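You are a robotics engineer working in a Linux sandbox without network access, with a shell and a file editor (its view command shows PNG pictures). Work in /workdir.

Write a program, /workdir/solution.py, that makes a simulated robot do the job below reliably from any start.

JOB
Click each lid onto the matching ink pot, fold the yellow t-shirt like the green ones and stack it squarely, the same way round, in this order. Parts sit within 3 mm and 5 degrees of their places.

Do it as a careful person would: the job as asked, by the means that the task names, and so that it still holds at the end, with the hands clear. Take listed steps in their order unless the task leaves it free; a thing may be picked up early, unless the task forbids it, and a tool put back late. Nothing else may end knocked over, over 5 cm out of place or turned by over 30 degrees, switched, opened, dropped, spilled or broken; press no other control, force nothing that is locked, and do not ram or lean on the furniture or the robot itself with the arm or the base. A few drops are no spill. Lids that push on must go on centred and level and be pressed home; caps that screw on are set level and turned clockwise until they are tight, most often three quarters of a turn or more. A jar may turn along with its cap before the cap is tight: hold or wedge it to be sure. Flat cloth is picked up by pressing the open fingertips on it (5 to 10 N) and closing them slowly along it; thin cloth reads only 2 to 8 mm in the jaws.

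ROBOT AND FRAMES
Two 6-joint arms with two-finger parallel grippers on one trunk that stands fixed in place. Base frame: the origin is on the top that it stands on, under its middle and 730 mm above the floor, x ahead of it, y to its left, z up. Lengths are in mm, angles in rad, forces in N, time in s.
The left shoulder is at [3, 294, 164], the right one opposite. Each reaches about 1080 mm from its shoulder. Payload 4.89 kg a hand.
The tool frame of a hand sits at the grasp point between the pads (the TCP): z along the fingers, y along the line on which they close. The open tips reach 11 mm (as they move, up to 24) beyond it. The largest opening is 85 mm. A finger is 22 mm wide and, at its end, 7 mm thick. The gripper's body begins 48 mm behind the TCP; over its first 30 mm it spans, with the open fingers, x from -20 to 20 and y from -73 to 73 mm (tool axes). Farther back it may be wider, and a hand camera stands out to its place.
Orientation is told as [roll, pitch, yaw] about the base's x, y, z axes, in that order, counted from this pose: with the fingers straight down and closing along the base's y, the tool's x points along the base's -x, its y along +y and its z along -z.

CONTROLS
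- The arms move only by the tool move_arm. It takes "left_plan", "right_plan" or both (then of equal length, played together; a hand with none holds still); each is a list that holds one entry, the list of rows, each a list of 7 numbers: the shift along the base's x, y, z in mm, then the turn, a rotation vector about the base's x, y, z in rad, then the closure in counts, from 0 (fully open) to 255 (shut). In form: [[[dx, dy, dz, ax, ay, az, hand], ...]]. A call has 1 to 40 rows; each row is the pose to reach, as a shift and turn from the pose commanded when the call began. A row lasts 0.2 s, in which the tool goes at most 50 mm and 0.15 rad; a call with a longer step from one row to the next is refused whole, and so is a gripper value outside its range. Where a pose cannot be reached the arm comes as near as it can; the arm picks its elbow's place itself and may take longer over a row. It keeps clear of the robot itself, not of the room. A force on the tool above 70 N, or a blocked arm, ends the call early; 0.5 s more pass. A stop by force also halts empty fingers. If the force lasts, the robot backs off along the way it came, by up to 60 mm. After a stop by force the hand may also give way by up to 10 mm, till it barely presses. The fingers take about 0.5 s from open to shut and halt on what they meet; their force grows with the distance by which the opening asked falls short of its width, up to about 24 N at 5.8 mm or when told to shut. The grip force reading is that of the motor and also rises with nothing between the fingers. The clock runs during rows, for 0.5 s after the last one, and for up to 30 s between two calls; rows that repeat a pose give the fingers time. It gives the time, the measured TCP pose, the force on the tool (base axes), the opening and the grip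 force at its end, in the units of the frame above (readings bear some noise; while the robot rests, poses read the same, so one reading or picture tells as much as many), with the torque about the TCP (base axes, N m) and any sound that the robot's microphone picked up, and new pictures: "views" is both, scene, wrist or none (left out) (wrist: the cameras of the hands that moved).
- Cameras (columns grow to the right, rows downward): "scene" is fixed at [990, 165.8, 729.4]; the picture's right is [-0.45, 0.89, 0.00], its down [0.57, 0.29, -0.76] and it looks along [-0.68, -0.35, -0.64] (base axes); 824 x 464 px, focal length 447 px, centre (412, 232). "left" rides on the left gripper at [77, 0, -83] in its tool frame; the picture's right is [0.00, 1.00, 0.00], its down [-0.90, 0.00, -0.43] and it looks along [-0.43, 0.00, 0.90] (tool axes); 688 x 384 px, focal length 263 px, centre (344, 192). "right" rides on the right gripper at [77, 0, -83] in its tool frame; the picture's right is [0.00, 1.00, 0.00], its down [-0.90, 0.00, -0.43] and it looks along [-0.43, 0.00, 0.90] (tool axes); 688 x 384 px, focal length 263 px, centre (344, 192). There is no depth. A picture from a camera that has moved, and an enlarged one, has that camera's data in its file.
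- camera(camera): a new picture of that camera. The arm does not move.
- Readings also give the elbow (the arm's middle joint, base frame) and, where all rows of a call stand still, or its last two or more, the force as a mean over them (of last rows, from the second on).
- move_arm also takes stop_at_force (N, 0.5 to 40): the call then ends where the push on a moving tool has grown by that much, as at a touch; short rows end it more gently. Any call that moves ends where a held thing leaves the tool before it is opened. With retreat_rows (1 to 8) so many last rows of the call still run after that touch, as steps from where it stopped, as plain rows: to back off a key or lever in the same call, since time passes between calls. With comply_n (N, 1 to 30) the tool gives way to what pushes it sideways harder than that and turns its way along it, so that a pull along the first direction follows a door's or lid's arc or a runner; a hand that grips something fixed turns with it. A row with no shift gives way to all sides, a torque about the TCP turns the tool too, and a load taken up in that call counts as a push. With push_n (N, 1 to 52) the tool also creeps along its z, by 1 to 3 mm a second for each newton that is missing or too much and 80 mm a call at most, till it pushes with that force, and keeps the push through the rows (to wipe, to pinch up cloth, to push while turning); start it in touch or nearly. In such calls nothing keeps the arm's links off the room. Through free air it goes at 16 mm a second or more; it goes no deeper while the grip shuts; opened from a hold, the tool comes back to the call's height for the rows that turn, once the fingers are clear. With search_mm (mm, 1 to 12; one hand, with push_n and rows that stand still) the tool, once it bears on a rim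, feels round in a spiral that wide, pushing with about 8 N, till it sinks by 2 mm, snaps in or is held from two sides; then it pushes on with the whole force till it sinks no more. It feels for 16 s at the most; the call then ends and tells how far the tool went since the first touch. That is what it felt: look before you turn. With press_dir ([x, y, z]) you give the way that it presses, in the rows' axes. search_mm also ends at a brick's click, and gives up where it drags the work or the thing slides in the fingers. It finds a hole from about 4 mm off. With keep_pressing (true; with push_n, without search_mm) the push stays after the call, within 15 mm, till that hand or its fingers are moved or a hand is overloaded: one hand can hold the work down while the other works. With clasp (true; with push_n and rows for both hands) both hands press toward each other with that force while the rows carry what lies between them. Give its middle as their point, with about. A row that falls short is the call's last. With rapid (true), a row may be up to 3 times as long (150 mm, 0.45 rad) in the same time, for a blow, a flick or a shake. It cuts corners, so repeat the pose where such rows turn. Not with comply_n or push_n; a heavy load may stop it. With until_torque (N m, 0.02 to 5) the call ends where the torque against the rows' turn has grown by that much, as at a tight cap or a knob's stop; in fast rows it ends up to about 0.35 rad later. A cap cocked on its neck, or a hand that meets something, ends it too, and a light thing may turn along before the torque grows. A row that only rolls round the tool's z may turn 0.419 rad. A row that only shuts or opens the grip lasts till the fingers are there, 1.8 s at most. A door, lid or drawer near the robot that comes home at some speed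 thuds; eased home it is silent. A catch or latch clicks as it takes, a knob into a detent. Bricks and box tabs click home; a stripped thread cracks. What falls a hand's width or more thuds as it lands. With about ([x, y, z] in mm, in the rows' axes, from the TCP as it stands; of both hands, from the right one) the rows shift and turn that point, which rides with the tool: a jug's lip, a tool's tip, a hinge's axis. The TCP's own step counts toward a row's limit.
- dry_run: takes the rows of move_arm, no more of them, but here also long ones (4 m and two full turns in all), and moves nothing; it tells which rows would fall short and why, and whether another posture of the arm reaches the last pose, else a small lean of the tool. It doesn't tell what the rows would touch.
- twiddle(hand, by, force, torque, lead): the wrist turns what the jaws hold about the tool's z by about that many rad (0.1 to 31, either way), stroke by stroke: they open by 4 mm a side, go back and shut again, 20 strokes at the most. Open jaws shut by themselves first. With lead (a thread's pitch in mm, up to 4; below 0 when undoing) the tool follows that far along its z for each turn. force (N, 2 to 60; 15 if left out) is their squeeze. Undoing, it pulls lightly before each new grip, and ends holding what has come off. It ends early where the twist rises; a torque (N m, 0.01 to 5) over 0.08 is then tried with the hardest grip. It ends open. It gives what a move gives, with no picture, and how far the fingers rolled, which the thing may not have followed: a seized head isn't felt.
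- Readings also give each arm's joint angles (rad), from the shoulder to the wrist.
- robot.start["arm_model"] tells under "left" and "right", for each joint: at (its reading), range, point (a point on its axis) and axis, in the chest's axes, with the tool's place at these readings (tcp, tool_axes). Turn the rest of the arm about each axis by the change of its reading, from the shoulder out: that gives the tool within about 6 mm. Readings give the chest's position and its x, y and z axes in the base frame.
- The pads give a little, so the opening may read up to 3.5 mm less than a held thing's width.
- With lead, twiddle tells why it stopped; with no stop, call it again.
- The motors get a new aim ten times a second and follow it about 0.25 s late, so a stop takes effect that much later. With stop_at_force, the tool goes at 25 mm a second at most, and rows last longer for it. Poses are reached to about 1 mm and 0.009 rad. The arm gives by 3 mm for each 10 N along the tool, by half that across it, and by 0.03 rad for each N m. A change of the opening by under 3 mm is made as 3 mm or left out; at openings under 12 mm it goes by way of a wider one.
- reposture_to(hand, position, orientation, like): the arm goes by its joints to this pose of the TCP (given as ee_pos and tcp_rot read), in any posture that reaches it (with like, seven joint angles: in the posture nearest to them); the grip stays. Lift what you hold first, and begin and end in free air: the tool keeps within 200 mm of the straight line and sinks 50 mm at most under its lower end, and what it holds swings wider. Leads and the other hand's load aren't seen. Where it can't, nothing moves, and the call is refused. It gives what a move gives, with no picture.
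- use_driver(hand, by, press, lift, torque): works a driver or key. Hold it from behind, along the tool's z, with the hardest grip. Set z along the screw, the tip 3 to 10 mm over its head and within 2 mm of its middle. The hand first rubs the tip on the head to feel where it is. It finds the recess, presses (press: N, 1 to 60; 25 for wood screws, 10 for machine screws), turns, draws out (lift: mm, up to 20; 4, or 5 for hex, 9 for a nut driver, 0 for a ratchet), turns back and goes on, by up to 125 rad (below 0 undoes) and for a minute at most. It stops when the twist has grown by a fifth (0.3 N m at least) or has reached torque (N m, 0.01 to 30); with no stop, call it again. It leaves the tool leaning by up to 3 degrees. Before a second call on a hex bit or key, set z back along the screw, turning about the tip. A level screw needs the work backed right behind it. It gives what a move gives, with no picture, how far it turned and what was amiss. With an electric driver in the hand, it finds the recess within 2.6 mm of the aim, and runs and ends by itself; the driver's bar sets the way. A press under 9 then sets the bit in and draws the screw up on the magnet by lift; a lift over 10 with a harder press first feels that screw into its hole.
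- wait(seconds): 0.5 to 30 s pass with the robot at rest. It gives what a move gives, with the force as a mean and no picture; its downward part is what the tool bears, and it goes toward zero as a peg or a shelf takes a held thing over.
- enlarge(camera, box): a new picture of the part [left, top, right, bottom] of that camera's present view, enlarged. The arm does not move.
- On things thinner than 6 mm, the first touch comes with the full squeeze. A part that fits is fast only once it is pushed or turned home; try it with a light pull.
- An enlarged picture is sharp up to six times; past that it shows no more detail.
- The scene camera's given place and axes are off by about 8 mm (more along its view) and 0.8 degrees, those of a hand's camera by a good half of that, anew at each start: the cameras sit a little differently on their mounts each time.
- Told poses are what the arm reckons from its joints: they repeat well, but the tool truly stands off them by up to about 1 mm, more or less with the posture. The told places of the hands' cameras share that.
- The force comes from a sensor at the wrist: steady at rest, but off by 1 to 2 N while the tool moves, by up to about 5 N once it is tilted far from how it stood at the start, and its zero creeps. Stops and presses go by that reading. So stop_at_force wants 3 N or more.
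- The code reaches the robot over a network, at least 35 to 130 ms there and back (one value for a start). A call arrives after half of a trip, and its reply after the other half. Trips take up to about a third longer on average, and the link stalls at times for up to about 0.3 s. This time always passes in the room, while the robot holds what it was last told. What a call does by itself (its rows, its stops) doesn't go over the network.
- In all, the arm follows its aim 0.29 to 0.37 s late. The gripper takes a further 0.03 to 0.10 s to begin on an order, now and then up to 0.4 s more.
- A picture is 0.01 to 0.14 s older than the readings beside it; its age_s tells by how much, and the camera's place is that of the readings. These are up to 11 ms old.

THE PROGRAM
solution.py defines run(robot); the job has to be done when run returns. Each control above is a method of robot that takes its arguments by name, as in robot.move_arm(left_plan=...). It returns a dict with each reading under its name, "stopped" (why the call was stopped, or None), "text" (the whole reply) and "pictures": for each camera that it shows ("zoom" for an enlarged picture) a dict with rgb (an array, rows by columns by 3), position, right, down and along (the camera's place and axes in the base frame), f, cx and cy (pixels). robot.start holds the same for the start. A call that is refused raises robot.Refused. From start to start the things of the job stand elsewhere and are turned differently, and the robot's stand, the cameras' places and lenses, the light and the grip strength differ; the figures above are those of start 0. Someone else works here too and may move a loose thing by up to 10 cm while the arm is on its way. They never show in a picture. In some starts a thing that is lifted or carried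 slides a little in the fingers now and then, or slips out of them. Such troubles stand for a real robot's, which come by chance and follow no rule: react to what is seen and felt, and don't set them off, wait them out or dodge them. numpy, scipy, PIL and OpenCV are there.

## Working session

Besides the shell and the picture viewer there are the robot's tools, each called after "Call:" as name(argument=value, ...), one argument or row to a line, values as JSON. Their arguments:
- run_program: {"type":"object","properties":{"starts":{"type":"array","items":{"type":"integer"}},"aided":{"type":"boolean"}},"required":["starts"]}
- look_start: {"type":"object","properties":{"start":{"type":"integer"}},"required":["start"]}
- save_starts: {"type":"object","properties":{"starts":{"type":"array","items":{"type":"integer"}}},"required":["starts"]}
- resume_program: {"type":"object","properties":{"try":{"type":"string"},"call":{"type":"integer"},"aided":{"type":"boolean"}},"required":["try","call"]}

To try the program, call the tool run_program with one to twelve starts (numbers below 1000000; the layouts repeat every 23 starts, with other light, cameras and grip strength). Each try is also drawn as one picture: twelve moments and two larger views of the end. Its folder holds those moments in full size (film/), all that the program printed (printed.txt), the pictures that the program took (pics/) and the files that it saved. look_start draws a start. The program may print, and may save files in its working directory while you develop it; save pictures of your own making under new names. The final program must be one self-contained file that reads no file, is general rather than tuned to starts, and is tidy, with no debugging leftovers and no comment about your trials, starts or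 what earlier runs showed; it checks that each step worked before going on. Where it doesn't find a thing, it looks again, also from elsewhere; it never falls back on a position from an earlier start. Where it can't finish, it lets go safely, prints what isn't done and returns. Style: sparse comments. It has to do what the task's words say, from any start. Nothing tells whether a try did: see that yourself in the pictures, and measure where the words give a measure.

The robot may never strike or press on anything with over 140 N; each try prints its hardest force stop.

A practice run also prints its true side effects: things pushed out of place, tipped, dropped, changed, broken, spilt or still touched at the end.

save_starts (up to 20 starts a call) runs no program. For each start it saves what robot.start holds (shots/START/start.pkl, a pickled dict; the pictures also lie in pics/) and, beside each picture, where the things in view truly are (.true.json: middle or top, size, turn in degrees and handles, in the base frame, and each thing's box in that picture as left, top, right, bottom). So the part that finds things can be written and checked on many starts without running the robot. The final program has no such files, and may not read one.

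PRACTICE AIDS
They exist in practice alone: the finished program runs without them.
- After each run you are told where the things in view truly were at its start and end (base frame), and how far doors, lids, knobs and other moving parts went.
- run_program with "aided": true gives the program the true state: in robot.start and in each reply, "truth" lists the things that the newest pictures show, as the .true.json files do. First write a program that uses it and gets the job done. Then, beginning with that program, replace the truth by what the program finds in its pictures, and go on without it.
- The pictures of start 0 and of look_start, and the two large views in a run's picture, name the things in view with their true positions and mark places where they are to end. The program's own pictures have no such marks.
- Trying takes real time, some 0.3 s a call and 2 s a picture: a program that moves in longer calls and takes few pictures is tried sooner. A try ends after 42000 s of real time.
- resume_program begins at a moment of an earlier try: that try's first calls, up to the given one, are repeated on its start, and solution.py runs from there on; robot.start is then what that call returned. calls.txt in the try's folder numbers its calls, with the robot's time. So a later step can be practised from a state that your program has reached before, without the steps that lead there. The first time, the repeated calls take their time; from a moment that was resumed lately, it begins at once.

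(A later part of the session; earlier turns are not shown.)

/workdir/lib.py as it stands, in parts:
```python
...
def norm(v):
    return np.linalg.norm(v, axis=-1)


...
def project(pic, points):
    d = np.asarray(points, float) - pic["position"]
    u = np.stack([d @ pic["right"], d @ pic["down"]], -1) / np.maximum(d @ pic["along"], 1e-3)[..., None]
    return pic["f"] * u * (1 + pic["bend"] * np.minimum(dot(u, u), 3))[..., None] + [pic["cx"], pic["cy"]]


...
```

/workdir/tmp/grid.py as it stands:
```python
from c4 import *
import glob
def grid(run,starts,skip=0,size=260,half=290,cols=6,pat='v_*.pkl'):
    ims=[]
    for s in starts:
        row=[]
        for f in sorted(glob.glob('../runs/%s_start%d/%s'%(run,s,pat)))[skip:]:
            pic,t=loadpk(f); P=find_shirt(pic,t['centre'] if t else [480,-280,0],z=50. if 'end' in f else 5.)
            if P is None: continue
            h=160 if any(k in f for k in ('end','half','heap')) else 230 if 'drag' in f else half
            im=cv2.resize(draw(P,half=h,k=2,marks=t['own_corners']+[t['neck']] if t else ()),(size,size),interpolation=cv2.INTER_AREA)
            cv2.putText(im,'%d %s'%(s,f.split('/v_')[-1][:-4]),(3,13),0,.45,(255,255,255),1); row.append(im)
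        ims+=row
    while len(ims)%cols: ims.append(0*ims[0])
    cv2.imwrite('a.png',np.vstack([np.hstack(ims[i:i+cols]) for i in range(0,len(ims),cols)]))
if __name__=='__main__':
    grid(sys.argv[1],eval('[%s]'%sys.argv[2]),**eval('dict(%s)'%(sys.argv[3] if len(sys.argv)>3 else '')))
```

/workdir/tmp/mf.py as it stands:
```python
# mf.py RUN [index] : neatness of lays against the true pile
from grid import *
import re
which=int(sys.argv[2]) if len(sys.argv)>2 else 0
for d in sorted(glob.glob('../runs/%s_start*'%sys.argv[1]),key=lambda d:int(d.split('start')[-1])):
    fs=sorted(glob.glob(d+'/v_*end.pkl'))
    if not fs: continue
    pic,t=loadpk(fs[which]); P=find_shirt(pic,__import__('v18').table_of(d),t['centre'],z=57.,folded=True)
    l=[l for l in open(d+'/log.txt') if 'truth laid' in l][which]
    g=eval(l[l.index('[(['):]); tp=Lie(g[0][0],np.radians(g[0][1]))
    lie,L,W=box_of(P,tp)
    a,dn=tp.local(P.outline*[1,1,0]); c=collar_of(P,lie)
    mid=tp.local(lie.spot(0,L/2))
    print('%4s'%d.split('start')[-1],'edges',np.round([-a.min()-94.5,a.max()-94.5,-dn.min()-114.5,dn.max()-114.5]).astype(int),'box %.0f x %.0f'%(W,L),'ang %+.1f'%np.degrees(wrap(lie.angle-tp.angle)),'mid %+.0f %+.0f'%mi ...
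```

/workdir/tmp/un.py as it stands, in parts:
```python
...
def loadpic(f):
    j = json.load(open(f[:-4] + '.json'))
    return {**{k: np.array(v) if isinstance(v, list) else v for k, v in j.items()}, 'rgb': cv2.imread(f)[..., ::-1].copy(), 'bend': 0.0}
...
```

```bash
cd /workdir/tmp && cat > ends_059.txt <<'E'
276 465 -603 88 372 -656 45 414 -516 47
290 655 -613 97 567 -674 48 565 -533 43
291 678 -241 136 651 -360 49 581 -253 51
292 744 -220 142 732 -321 48 652 -243 50
293 658 -631 90 580 -680 48 602 -569 53
294 661 -625 94 573 -684 51 595 -567 44
295 561 -617 96 467 -675 50 480 -574 49
296 525 -611 89 461 -700 43 450 -556 47
297 667 -614 85 576 -660 45 630 -526 52
298 661 -601 92 576 -661 48 612 -538 50
299 480 -603 91 420 -664 45 408 -570 50
300 561 -616 81 479 -625 46 501 -555 49
E
python un.py 059; python - <<'E'
import numpy as np
D={276:((424,102,91),[(528,104),(476,103),(424,102),(372,100),(320,99)]),
290:((672,68,74),[(772,39),(722,53),(672,67),(622,81),(572,95)]),
291:((118,160,143),[(181,242),(150,200),(119,158),(88,117),(57,75)]),
292:((144,140,-46),[(69,68),(106,104),(144,140),(181,177),(218,213)]),
293:((612,75,73),[(712,44),(662,59),(612,75),(563,90),(513,105)]),
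294:((678,122,71),[(777,88),(727,105),(678,122),(629,138),(580,155)]),
295:((398,73,-82),[(295,59),(347,66),(398,73),(450,80),(501,87)]),
296:((369,99,-84),[(266,88),(317,93),(369,99),(421,104),(473,109)]),
297:((579,62,-101),[(477,80),(528,70),(579,60),(630,51),(681,41)]),
298:((678,71,94),[(782,77),(730,74),(678,71),(626,67),(574,64)]),
299:((424,102,91),[(528,104),(476,103),(424,102),(372,101),(320,100)]),
300:((532,95,94),[(636,102),(584,99),(532,95),(480,92),(429,88)])}
for s,((x,y,a),L) in D.items():
    a=np.radians(a-90); P=np.array([x,y])+np.outer([104,52,0,-52,-104],[np.cos(a),np.sin(a)])
    print(s,np.linalg.norm(P-L,axis=1).max().round(1),end='; ')
E
```

```text
276 289_right.png edges [ 6 19 17  0] box 201 x 240 ang -5.8 out 1/3 collar 4 hems [-56.  85.] [45. 47.]
290 265_right.png edges [-1  2 -4 -8] box 180 x 214 ang -3.0 out 6/8 collar 6 hems [-50.  90.] [48. 43.]
291 314_right.png edges [ 2 22  1 -7] box 198 x 223 ang -5.4 out 6/9 collar -10 hems [-63.  61.] [49. 51.]
292 275_right.png edges [10  1 -3 -5] box 187 x 220 ang -0.4 out 7/12 collar -20 hems [-53.  58.] [48. 50.]
293 311_right.png edges [ 4  4  8 -6] box 188 x 230 ang +3.2 out 4/6 collar 4 hems [-49.  62.] [48. 53.]
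294 276_right.png edges [ 4 -8 -3  3] box 183 x 224 ang -0.8 out 2/4 collar -4 hems [-53.  62.] [51. 44.]
295 283_right.png edges [ -7  10   2 -10] box 186 x 218 ang -1.6 out 3/6 collar -14 hems [-48.  51.] [50. 49.]
296 259_right.png edges [12 -5 11 -9] box 190 x 230 ang +1.3 out 4/8 collar 22 hems [-90.  54.] [43. 47.]
297 296_right.png edges [-1  2  1  0] box 179 x 229 ang -0.9 out 6/8 collar -6 hems [-54.  84.] [45. 52.]
298 309_right.png edges [  0 -10   4   0] box 178 x 227 ang -1.2 out 1/5 collar -4 hems [-57.  65.] [48. 50.]
299 303_right.png edges [ 4  8  2 -1] box 191 x 230 ang +2.7 out 2/5 collar 6 hems [-60.  34.] [45. 50.]
300 308_right.png edges [-1 -6  0 -1] box 175 x 225 ang +1.7 out 3/4 collar -4 hems [-22.  51.] [46. 49.]
276 1.2; 290 1.7; 291 2.5; 292 1.1; 293 0.8; 294 0.9; 295 0.6; 296 1.0; 297 2.0; 298 1.3; 299 0.2; 300 0.8; 
```

View /workdir/tmp/a.png

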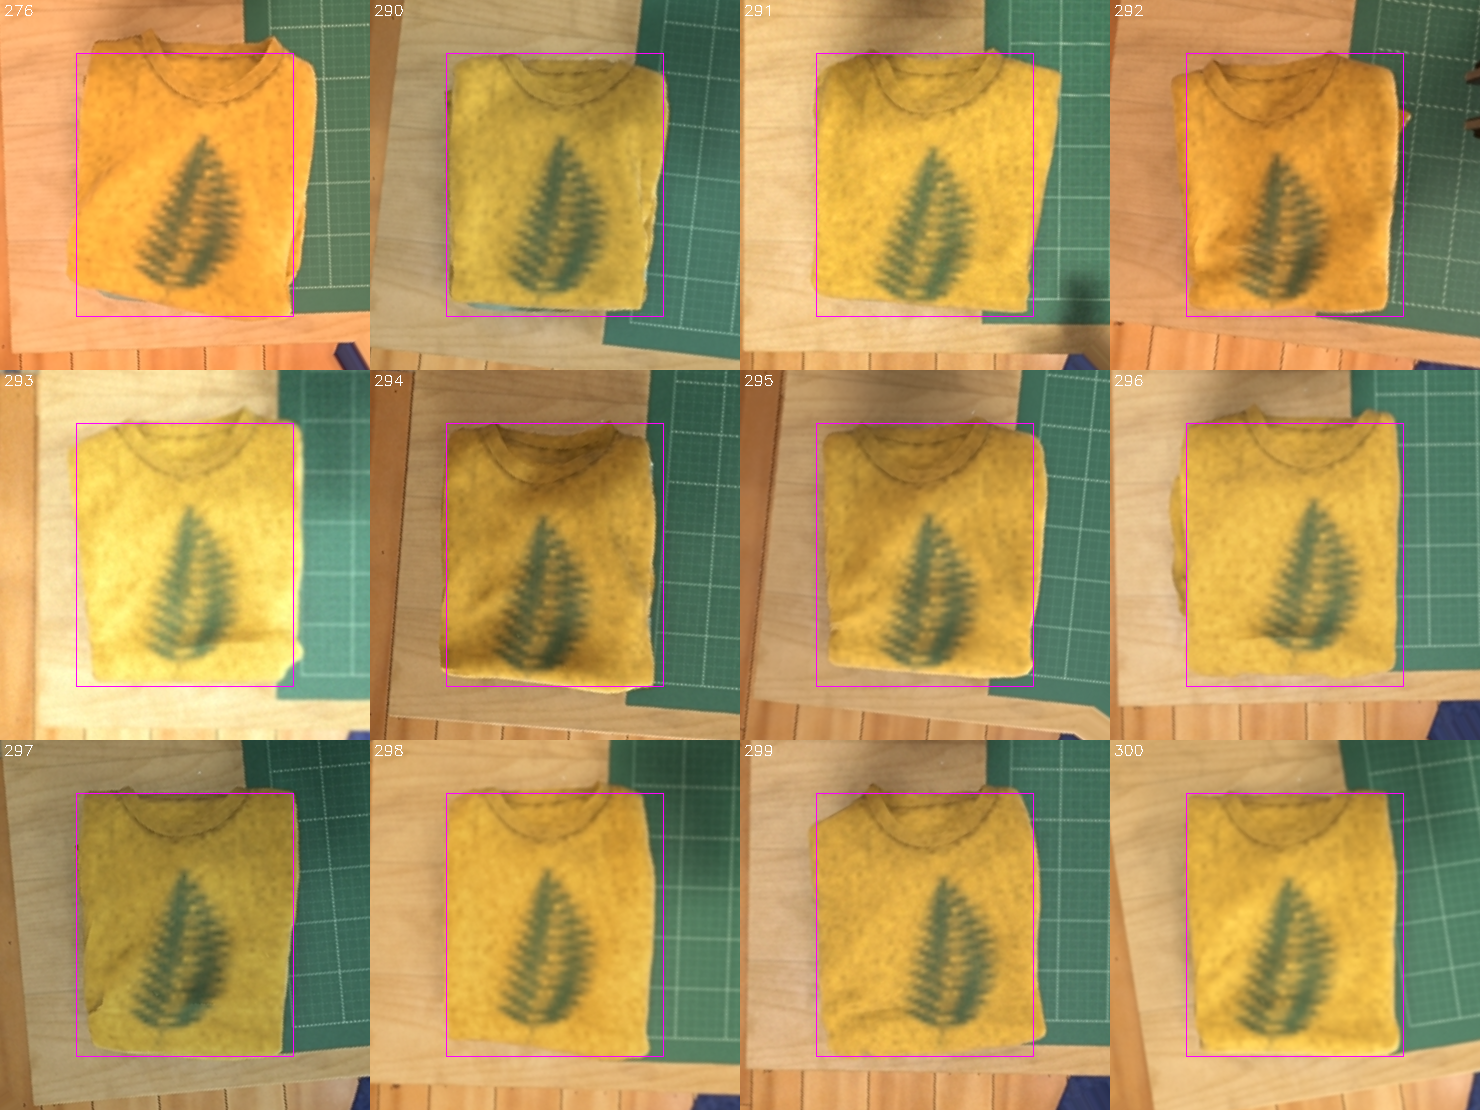

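```bash
cd /workdir && for s in 290 291 297; do ls runs/059_start$s/pics/*.png | sed 's/.*\///;s/.png//' | tr '\n' ' '; echo; ls runs/059_start$s/film; done 2>&1 | cut -c1-1500 | head -8; sed -n 1,420p src/c_lids.py | grep -v '# dev$' | sed -n 150,420p
```

```text
000_left 000_right 000_scene 002_left 005_left 007_left 010_left 013_left 016_right 018_right 021_right 024_right 027_zoom 030_zoom 035_zoom 048_zoom 052_zoom 057_zoom 069_zoom 072_zoom 074_zoom 077_zoom 082_zoom 086_zoom 100_zoom 103_zoom 108_zoom 120_zoom 124_zoom 128_zoom 140_scene 142_right 145_right 148_right 157_right 172_right 181_right 193_right 206_right 219_right 222_right 238_right 249_right 265_right 
00_0s.png
01_31s.png
02_66s.png
03_88s.png
04_116s.png
05_146s.png
06_183s.png
        for spot, distance in spots:
            self.looks += 1
            hand = self.arms.view(at(spot, 10), distance, HANDS, 0.3, 2.4 * self.looks)
            if hand and self.spot_lid(hand, colour, spot, distance):
                return True
        return False

    def finger_room(self, colour, p, r):
        corners = np.array([p + r @ [x, s * y, z]
                            for x in (-11, 0, 11) for s in (-1, 1) for y, z in ((26, 21), (34, 21), (40, 0))])
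        others = [norm((corners - top)[:, :2]).min() - 18 for c, (top, _) in self.lids.items() if c != colour]
        return min(self.off_strip(corners).min() - 20, 5 * corners[:, 2].min(), *others)

    def rate_grasps(self, hand, poses):
        ways, axes = np.array([[hover(p, r), p] for p, r in poses]), np.array([[r] for _, r in poses])
        return self.arms.rate(hand, ways, axes)

    def set_downs(self, hand, top, normal, pitch, yaws):
        """The best way to bring a held lid to a place: its cost, the yaw and the other arm's parking."""
        cost, parking = self.rate_grasps(hand, [lid_grasp(top, normal, yaw, pitch) for yaw, _ in yaws])
        cost = cost + [extra for _, extra in yaws]
        return cost.min(), yaws[cost.argmin()][0], parking[cost.argmin()]

    def pot_yaws(self):
        return [(heading(self.along()) + flip + off, 2 * off ** 2)
                for flip in (0, np.pi) for off in (0, -0.3, 0.3, -0.6, 0.6)]

    def choose_grasp(self, colour, top, normal):
        """Hand, yaw, pitch and parking for a lid, and whether it has to be passed on to the other hand."""
        yaws = np.arange(24) * np.pi / 12
        choices = []
        for hand in HANDS:
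            for pitch in (TURN_FROM,) if self.upturned else PITCHES:
                poses = [lid_grasp(top, normal, yaw, pitch) for yaw in yaws]
                cost, parking = self.rate_grasps(hand, poses)
                spare = np.array([self.finger_room(colour, p, r) for p, r in poses])
                cost = cost + (np.maximum(8 - spare, 0) / 5) ** 2 + 3 * pitch + 0.5 * (hand == "right")
                cost += 40 * (np.cos(yaws) * normal[1] - np.sin(yaws) * normal[0]) ** 2
                cost += 0.15 * np.abs(wrap(yaws - heading(self.along()), np.pi))
                k = cost.argmin()
                if np.isfinite(cost[k]):
                    if self.upturned:
                        onward = self.topplings(hand)
                    else:
                        onward = self.set_downs(hand, self.pots[colour] + 3 * Z, Z, pitch, self.pot_yaws())
                    choices.append((cost[k] + min(onward[0], 8), hand, yaws[k], pitch, parking[k], onward[0] > 8))
        return min(choices)[1:] if choices else None

    def holding(self, hand):
        return 31 < self.arms.width(hand) < 41

    def approach(self, colour):
        """Brings a hand over a lid and measures it from there; gives the grasp."""
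        arms, examined, self.upturned = self.arms, False, False
        for _ in range(6):
            if colour not in self.lids and not self.search_lid(colour, self.was.get(colour, self.pots[colour])):
                raise Unfinished(f"the {colour} lid was not found")
            top, normal = self.lids.pop(colour)
            self.was[colour] = top
            choice = self.choose_grasp(colour, top, normal)
            if not choice:
                continue
            hand, yaw, pitch, parking, _ = choice
            p, r = lid_grasp(top, normal, yaw, pitch)
            if not arms.enter(hand, hover(p, r), r, parking, counts(52)):
                continue
            if examined:
                self.lids[colour] = top, normal
                return choice
            if self.measure_lid(hand, colour, top) or self.spot_lid(hand, colour, top, 200):
                if self.upturned or pitch == TURN_FROM or min(normal[2], self.lids[colour][1][2]) < 1:
                    self.examine(colour, hand)
                    examined = True
                elif norm(self.lids[colour][0] - top) < 9:
                    return choice
        return None

    def still_there(self, hand, top, normal):
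        """Whether a lid lies between the fingers; one that was measured twice at the same place is taken to."""
        found, _, merit = fit_lid(self.arms.close_up(hand, top, 34), top, tip_to(normal), np.array([8, 8, 3, 0.2, 0.2]))
        doubted, self.doubted = self.doubted, top
        return norm(top - doubted) < 4 or merit > 0.44 and norm((found - top) * [1, 1, 0.7]) < 5.5

    def pick(self, colour, hand, yaw, pitch):
        """Takes a lid, unless it has moved; gives its top and its normal in the tool's axes."""
        arms = self.arms
        top, normal = self.lids[colour]
        p, r = lid_grasp(top, normal, yaw, pitch)
        arms.go(hand, (p + 22 * normal, r))
        down = arms.go(hand, (p, r), step=6, stop_at_force=6) or norm(arms.pos(hand) - p) < 5
        if down and (pitch == TURN_FROM or self.still_there(hand, top, normal)):
            arms.go(hand, (arms.aim[hand][0] + bool(arms.last["stopped"]) * 2 * Z, r), (None, r, 255))
        arms.go(hand, (p + 25 * normal, r), (hover(p, r), r), step=25)
        if not self.holding(hand):
            arms.go(hand, (hover(p, r), r, counts(52)))
            return None
        del self.lids[colour]
        return r.T @ (top - p), r.T @ normal

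    def free_spots(self, z):
        """Spots between the strip and the middle of the table, the freest first."""
        middle = self.pots[self.order[2]]
        inward = heading([450, -150] - middle[:2])
        spots = [at(middle + d * level(inward + a), z) for d in (130, 180, 240) for a in (0, 0.5, -0.5)]
        lids = [top for top, _ in self.lids.values()]
        return sorted(spots, key=lambda s: -min(70, self.off_strip(s), *(norm((s - top)[:2]) for top in lids)))

    def set_aside(self, colour, hand, pitch, held, facing):
        """Puts a held lid down on the table, where both hands reach it."""
        arms, spot = self.arms, self.free_spots(12)[0]
        _, yaw, parking = self.set_downs(hand, spot, Z, pitch, ANY_YAW)
        p, r = lid_grasp(spot, Z, yaw, pitch)
        if arms.enter(hand, hover(p, r), r, parking):
            r = turn(np.cross(r @ facing, Z)) @ r
            p = spot - r @ held
            arms.go(hand, (p + 18 * Z, r))
            arms.go(hand, (p - 8 * Z, r), step=3, stop_at_force=3)
            arms.go(hand, (None, r, counts(52)), (hover(p, r), r))
        self.lids[colour] = spot, Z

    def topplings(self, hand):
        """The best way to bring a nearly level hand just over a free spot: its cost, yaw, parking and spot."""
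        ways = [(*self.set_downs(hand, spot, Z, TURN_TO, ANY_YAW), spot) for spot in self.free_spots(64)[:7]]
        return min(ways, key=lambda way: way[0])

    def turn_over(self, colour, hand, held):
        """Turns an upturned lid well past its edge and lets it topple."""
        _, yaw, parking, spot = self.topplings(hand)
        p, r = lid_grasp(spot, Z, yaw, TURN_TO)
        if self.arms.enter(hand, p + 90 * Z, r, parking):
            self.arms.go(hand, (p - 14 * Z, r), step=5, stop_at_force=5)
            self.arms.go(hand, (None, r, counts(56)), (None, r), (None, r), (p + 90 * Z, r))
        self.lids[colour] = at(p + r @ held + 12 * r[:, 2], 13), Z

    def line_up(self, colour, hand, held, facing):
        """Measures the pot's rim and the held lid in one picture; gives the lid's place in the hand, or None."""
        arms = self.arms
        tcp, axes = arms.pose(hand)
        pic = arms.close_up(hand, 0.4 * self.pots[colour] + 0.6 * (tcp + axes @ held), 54)
        frame = np.stack([np.cross(axes[:, 1], axes @ facing), axes[:, 1], axes @ facing], 1)
        top, up, merit = fit_lid(pic, tcp + axes @ held, frame, np.array([9, 2.5, 5, 0.4, 0.08]), 0.01)
        rim, tilt, quality = fit_round(pic, "pot", colour, self.pots[colour], self.normal, 2.0)
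        if quality < 0.6 or abs(rim[2] - self.pots[colour][2]) > 8:
            self.follow_strip((hand,))
            return None
        shift = at(rim - self.pots[colour], 0)
        self.pots = {c: place + shift for c, place in self.pots.items()}
        self.pots[colour], self.normal = rim, tilt if tilt[2] < np.cos(0.05) else Z
        return (axes.T @ (top - tcp), axes.T @ up) if merit > 0.45 else (held, facing)

    def lower(self, hand, p, r, held):
        """Lowers a held lid toward its seated pose; on the rim it rocks a little, and then tries beside it."""
        arms, normal = self.arms, self.normal
        rim = 6.8
        arms.go(hand, (p + 20 * normal, r))
        for shift in ((0, 0), (0, 2), (0, -2), (2, 0), (-2, 0)):
            aim = p + np.cross(normal, np.cross(r @ [*shift, 0], normal))
            arms.go(hand, *[(aim + (rim + 5) * normal, r)] * 3)
            aim = aim - np.cross(normal, np.cross(arms.pos(hand) - aim, normal)).clip(-1.5, 1.5)
            arms.go(hand, (aim + (rim + 4) * normal, r), (aim - 8 * normal, r), step=2, stop_at_force=3.5)
            height = (arms.pos(hand) - p) @ normal
            if not arms.last["stopped"] or not self.holding(hand) or height > 12:
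                break
            rim = max(rim, height)
            if height > rim - 4.8:
                mouth = r @ held - 10 * normal
                rocks = [turn(0.07 * (k < 14) * tip_to(normal) @ level(k * np.pi / 4)) for k in range(16)]
                arms.follow({hand: [(arms.aim[hand][0] + mouth - rock @ mouth, rock @ r, 255) for rock in rocks]},
                            push_n=6, press_dir=(-normal).tolist())
                height = (arms.pos(hand) - p) @ normal
            if arms.heard("snap") or height < rim - 4 and self.holding(hand):
                return True
            arms.go(hand, (arms.pos(hand) + (rim + 5 - height) * normal, r))
        arms.go(hand, (p + 35 * normal, r))
        return False

    def seat(self, colour, hand, pitch, held, facing):
        """Sets a held lid on its pot, and lets go only if it has sunk over the neck; gives its top."""
        arms = self.arms
        arms.sounds.clear()
        for attempt in range(3):
            yaws = self.pot_yaws()[attempt // 2::1 + attempt // 2]
            _, yaw, parking = self.set_downs(hand, self.pots[colour] + 3 * Z, self.normal, pitch, yaws)
            p, r = lid_grasp(self.pots[colour] + 3 * Z, self.normal, yaw, pitch)
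            arms.enter(hand, hover(p, r), r, parking)
            if not self.holding(hand):
                return None
            place = self.line_up(colour, hand, held, facing)
            if place is None:
                continue
            held, facing = place
            r = tip_to(self.normal) @ tool(yaw, pitch)
            skew = np.cross(r @ facing, self.normal)
            if norm(skew) > 0.35:
                break
            r = turn(r[:, 1] * (skew @ r[:, 1]) * (norm(skew) > 0.04)) @ r
            if self.lower(hand, self.pots[colour] + 3 * self.normal - r @ held, r, held):
                top = arms.pos(hand) + arms.rot(hand) @ held
                arms.go(hand, (None, None, counts(48)), (None, None), (arms.aim[hand][0] + 30 * self.normal,))
                return top
        if self.holding(hand):
            self.set_aside(colour, hand, pitch, held, facing)
        return None

    def press(self, top, hands):
        """Presses the middle of a seated lid with the edge of the shut fingertips till it clicks."""
        arms, normal = self.arms, self.normal
        shapes = np.array([(yaw, pitch) for pitch in (0.15, 0.3, 0.5) for yaw in np.arange(24) * np.pi / 12])
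        r = np.array([tip_to(normal) @ tool(*shape) for shape in shapes])
        p = top - TIP_SHUT * r[..., 2] + 10 * r[..., 0]
        choices = []
        for rank, hand in enumerate(hands):
            cost, parking = arms.rate(hand, np.stack([p + 25 * normal, p], 1), r[:, None])
            cost = cost + 4 * shapes[:, 1] + rank
            choices.append((cost.min(), hand, cost.argmin(), parking[cost.argmin()]))
        _, hand, k, parking = min(choices)
        p, r = p[k], r[k]
        if hand != hands[0] or parking or norm(arms.pos(hand) - p) > 60 or norm(rotvec(r @ arms.rot(hand).T)) > 0.6:
            arms.go(hands[0], (arms.pos(hands[0]) + 50 * Z,))
            if not arms.enter(hand, p + 60 * normal, r, parking, 255):
                return False
        arms.go(hand, (p + 20 * normal, r, 255), (p + 7 * normal, r))
        arms.go(hand, (p - 8 * normal, r), step=2, stop_at_force=4)
        for push in (28, 42, 52) if arms.last["stopped"] else ():
            arms.follow({hand: [(*arms.aim[hand], 255)] * 6}, push_n=push, press_dir=(-normal).tolist())
            if arms.heard("snap"):
                break
        arms.go(hand, (p + 5 * normal, r), (p + 70 * normal, r), step=25)
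        return arms.heard("snap")

    def click(self, colour, top, hand):
        """Presses a seated lid home, measuring it anew if it has not clicked; false if it must be taken up again."""
        for _ in range(3):
            if self.press(top, (hand, OTHER[hand])):
                return True
            self.follow_strip(HANDS)
            top = self.pots[colour] + 6 * Z
            hand = self.arms.view(top, 190, HANDS, 0.4) or hand
            if not self.measure_lid(hand, colour, top) or self.upturned:
                return False
            top = self.lids.pop(colour)[0]
        self.lids[colour] = top, Z
        return False

    def close(self, colour):
        for _ in range(10):
            grasp = self.approach(colour)
            held = grasp and self.pick(colour, *grasp[:3])
            if not held:
                continue
            hand, _, pitch, _, relay = grasp
            if relay:
                self.set_aside(colour, hand, pitch, *held)
            elif pitch == TURN_FROM:
                self.turn_over(colour, hand, held[0])
            elif (top := self.seat(colour, hand, pitch, *held)) is not None:
                self.closed.add(colour)
                if self.click(colour, top, hand):
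                    return
                self.closed.remove(colour)
        raise Unfinished(f"the {colour} lid has not clicked onto its pot")
```

View /workdir/runs/059_start291/film.png

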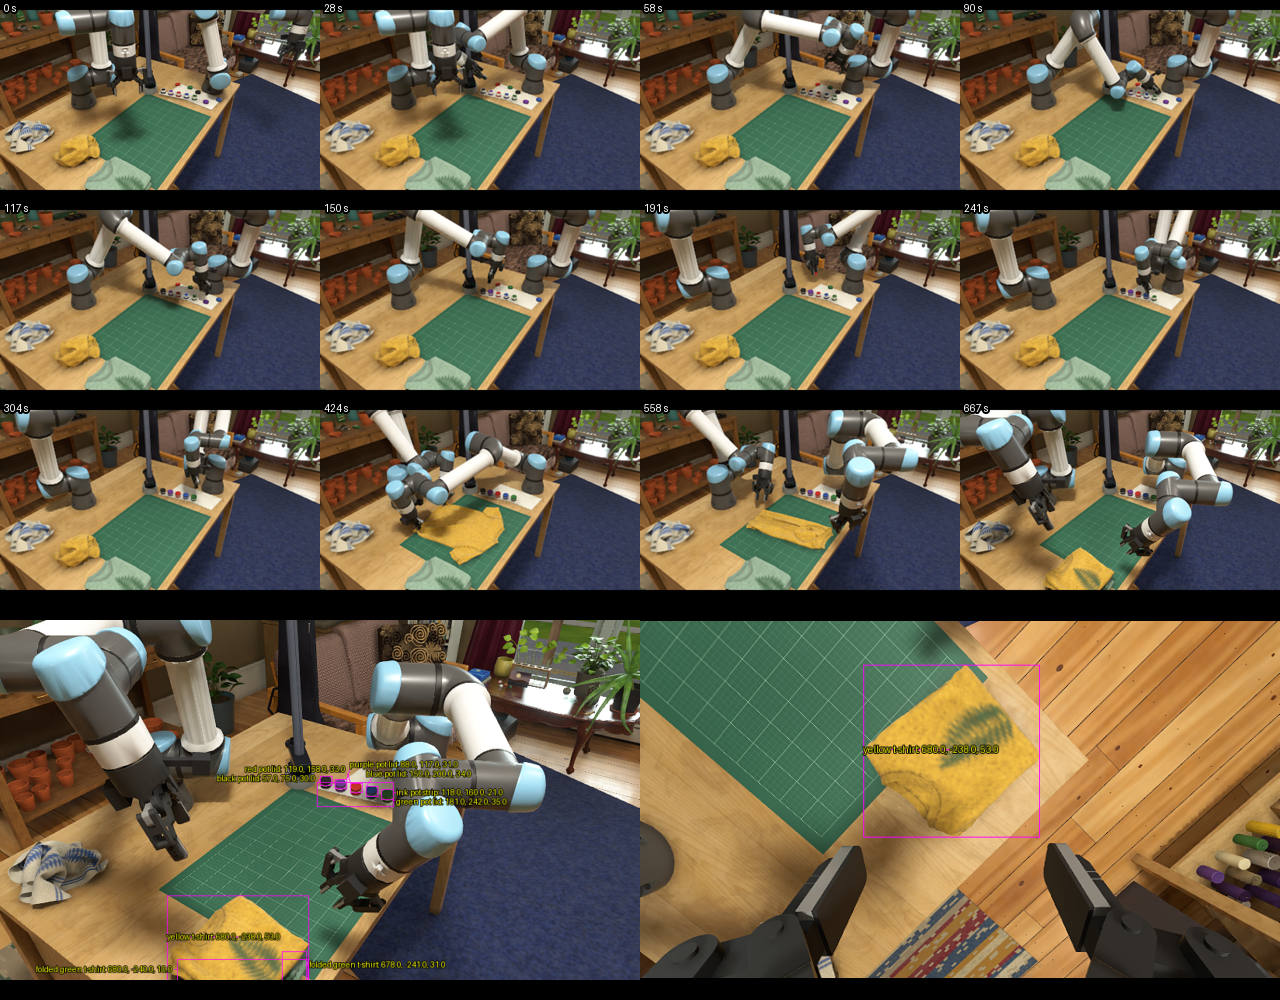

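```bash
cd /workdir/tmp && cat v16.py; python - <<'E'
import cv2,glob,numpy as np
ims=[]
for s in (290,291,297):
    z=sorted(glob.glob('../runs/059_start%d/pics/*zoom.png'%s))
    a=cv2.resize(cv2.imread(z[-1]),(688,384)); cv2.putText(a,str(s),(3,20),0,.7,(0,0,255),2)
    import json,sys
    sys.path.insert(0,'..')
    from un import *
    f=sorted(glob.glob('../runs/059_start%d/pics/*scene.png'%s))[-1]; pic=loadpic(f)
    c=project(pic,np.array({290:(672,68,25),291:(118,160,25),297:(579,62,25)}[s],float))
    b=cv2.resize(cv2.getRectSubPix(cv2.imread(f),(172,96),tuple(map(float,c))),(688,384),interpolation=cv2.INTER_CUBIC)
    ims.append(np.hstack([a,b]))
cv2.imwrite('b.png',np.vstack(ims))
E
sed -i 's/find_shirt(\([a-z]*\), *\([^,]*\),/find_shirt(\1,ANY,\2,/; 1a ANY=type("T",(),{"bears":staticmethod(lambda p: p[...,0]>-9999)})' v16.py; python v16.py 059 276 291 292 296
```

```text
from un import *
run=sys.argv[1]; rows=[]
for s in sys.argv[2:]:
    F=sorted(glob.glob('../runs/%s_start%s/pics/*.png'%(run,s))); F=[f for f in F if 'zoom' not in f and 'scene' not in f][-13:]
    ims=[];last=None
    for f in F:
        pic=loadpic(f); c=on_plane(pic,np.array([344.,150.]),0)
        P=find_shirt(pic,c)
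        if P is None or norm((P.middle-c)[:2])>110: continue
        v,u=np.mgrid[-250:250:300j,-160:160:192j]
        im=sample(pic['rgb'],project(pic,Lie(P.middle,0).spot(u,v)+5*Z))[...,::-1].copy()
        cv2.putText(im,s+' '+os.path.basename(f)[:3],(3,15),0,.5,(255,255,255),1); ims.append(im)
    ims=([0*ims[0]]*8+ims)[-8:]; rows.append(np.hstack(ims))
cv2.imwrite('a.png',np.vstack(rows))Traceback (most recent call last):
  File "/workdir/tmp/v16.py", line 9, in <module>
    P=find_shirt(pic,c)
TypeError: find_shirt() missing 1 required positional argument: 'middle'
```

View /workdir/tmp/b.png

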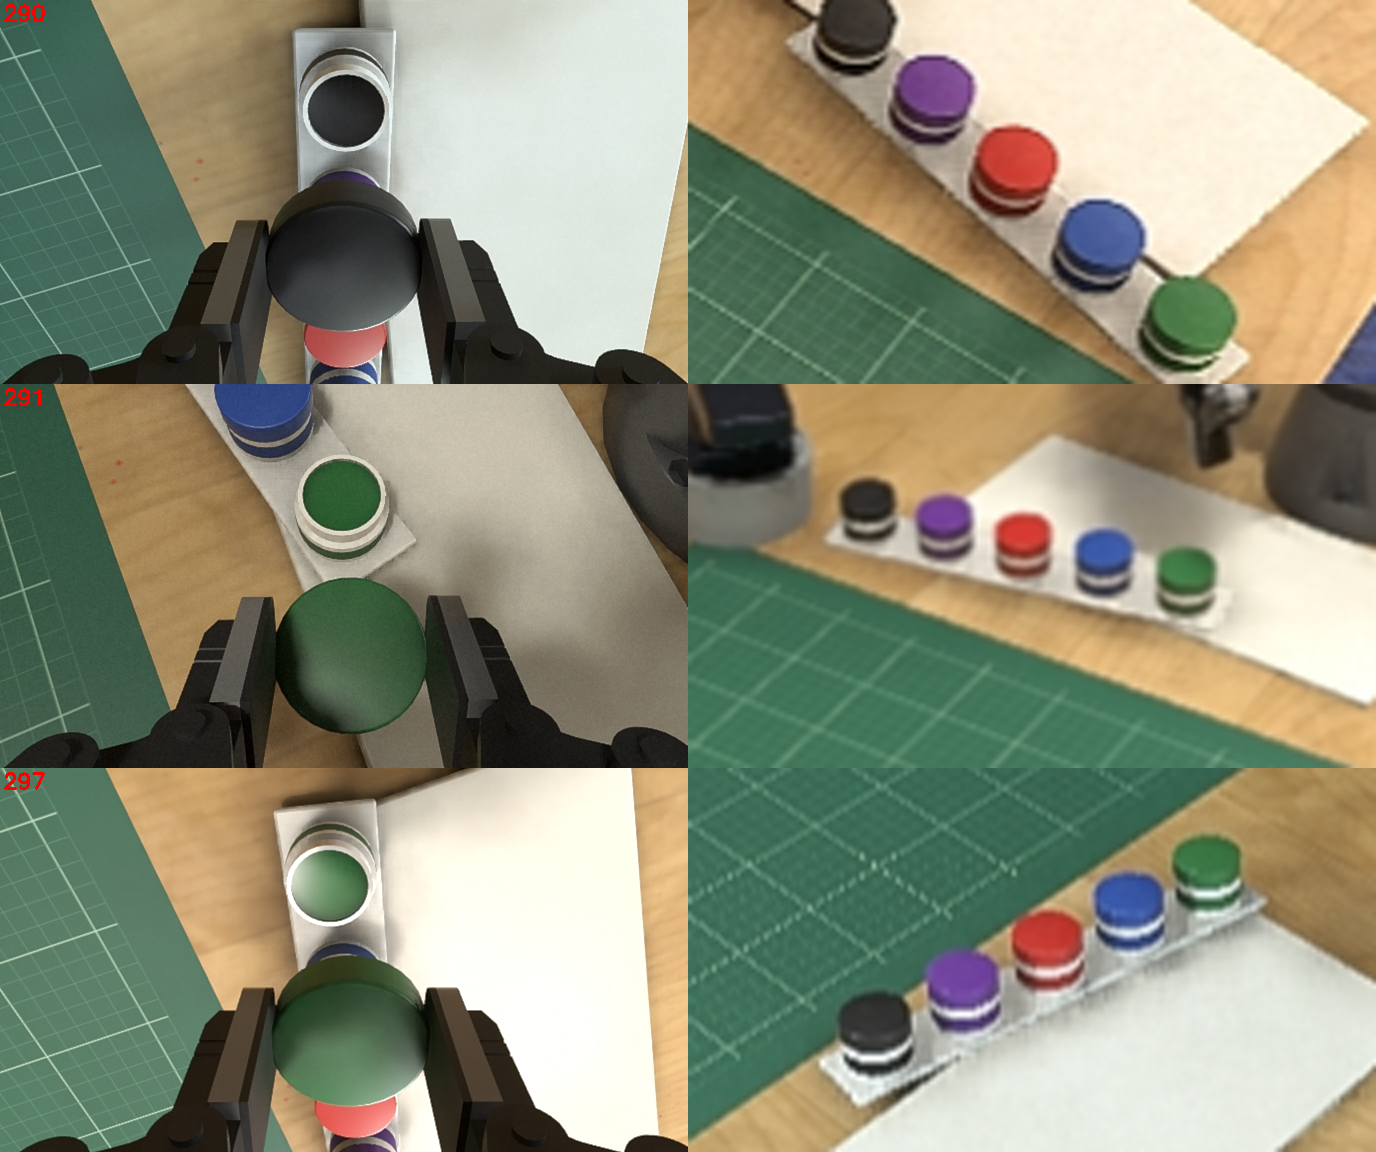

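View /workdir/tmp/a.png

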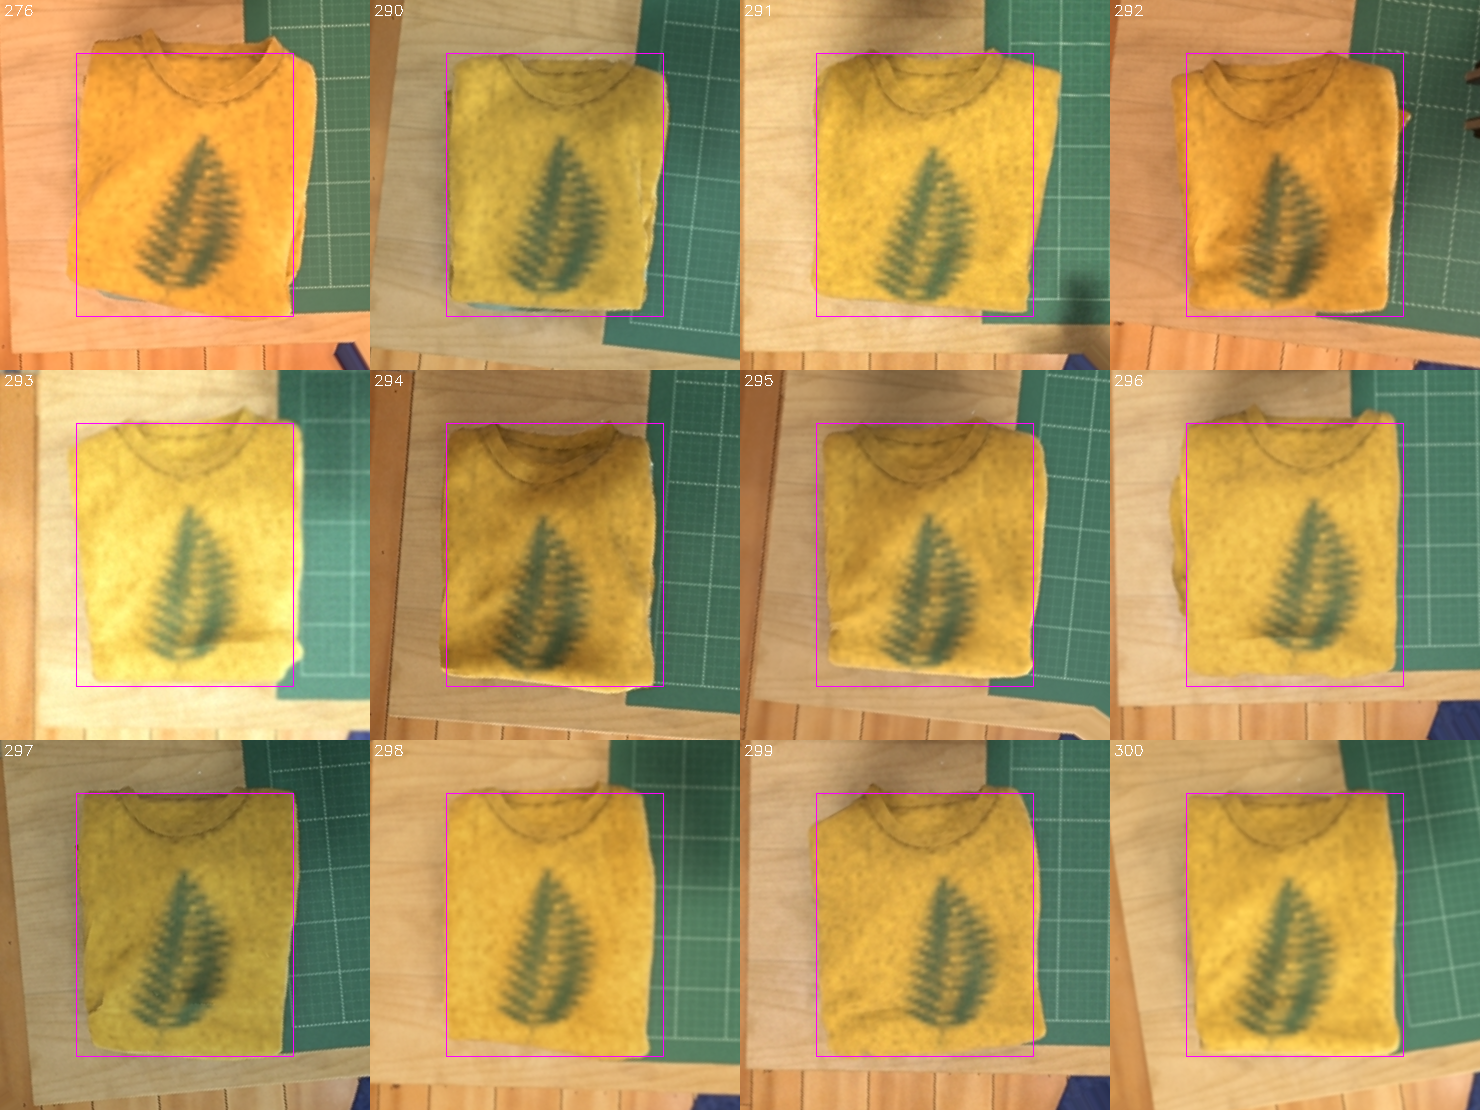

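```bash
cd /workdir/tmp && sed -i 's/find_shirt(pic,c)/find_shirt(pic,ANY,c)/' v16.py; python v16.py 059 276 291 292 296; python un.py 057 >o1.txt; cut -c1-100 o1.txt; python v16.py 059 276 291 292 296; for r in 051 052 054 055 056; do python mf.py $r -1 2>/dev/null | grep -v ^collar | sed 's/.*ang //' | awk '{printf "%s ",$1}'; done
```

```text
277 252_right.png edges [ 7  7 -2 13] box 192 x 229 ang -5.3 out 4/8 collar -4 hems [-70.  81.] [52.
278 274_right.png edges [15  9 -1 -1] box 208 x 223 ang -2.1 out 3/6 collar -12 hems [-62.  94.] [51
279 275_right.png edges [12  4  2 15] box 196 x 230 ang -0.0 out 6/10 collar -14 hems [-66. 105.] [4
280 309_right.png edges [  8  10   5 -11] box 193 x 222 ang +1.6 out 8/11 collar 12 hems [-58.  48.]
281 313_right.png edges [ -3  -3   8 -11] box 174 x 225 ang +1.0 out 5/8 collar -14 hems [-38.  41.]
282 288_right.png edges [14 -2 11 10] box 190 x 238 ang -3.0 out 4/6 collar -4 hems [-47.  85.] [48.
283 258_right.png edges [ 9 -1  3  6] box 189 x 230 ang +0.1 out 5/9 collar -8 hems [-55.  94.] [50.
284 297_right.png edges [-4  0 -5  9] box 181 x 222 ang -2.5 out 2/4 collar -2 hems [-70.  73.] [43.
285 269_right.png edges [ 7 -5 -5 -2] box 182 x 219 ang -0.8 out 7/9 collar 4 hems [-47.  68.] [51. 
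286 269_right.png edges [-3  0 -5 13] box 174 x 238 ang -2.8 out 7/10 collar 0 hems [-67.  38.] [51.
287 271_right.png edges [ 6  6 -6  5] box 194 x 225 ang -4.1 out 5/9 collar -14 hems [-46.  75.] [56
-0.5 +1.6 -6.0 +0.0 +0.8 -2.5 -2.8 +2.3 -0.8 -0.3 +0.9 -0.2 +3.9 +0.5 -1.8 -6.1 +0.2 -3.4 -0.0 -0.9 -1.8 +4.4 +0.7 +4.2 -4.3 -0.6 +0.0 -0.3 -1.4 +2.4 -5.1 -7.2 +0.1 -3.8 +1.5 +1.7 -0.1 +6.1 
```

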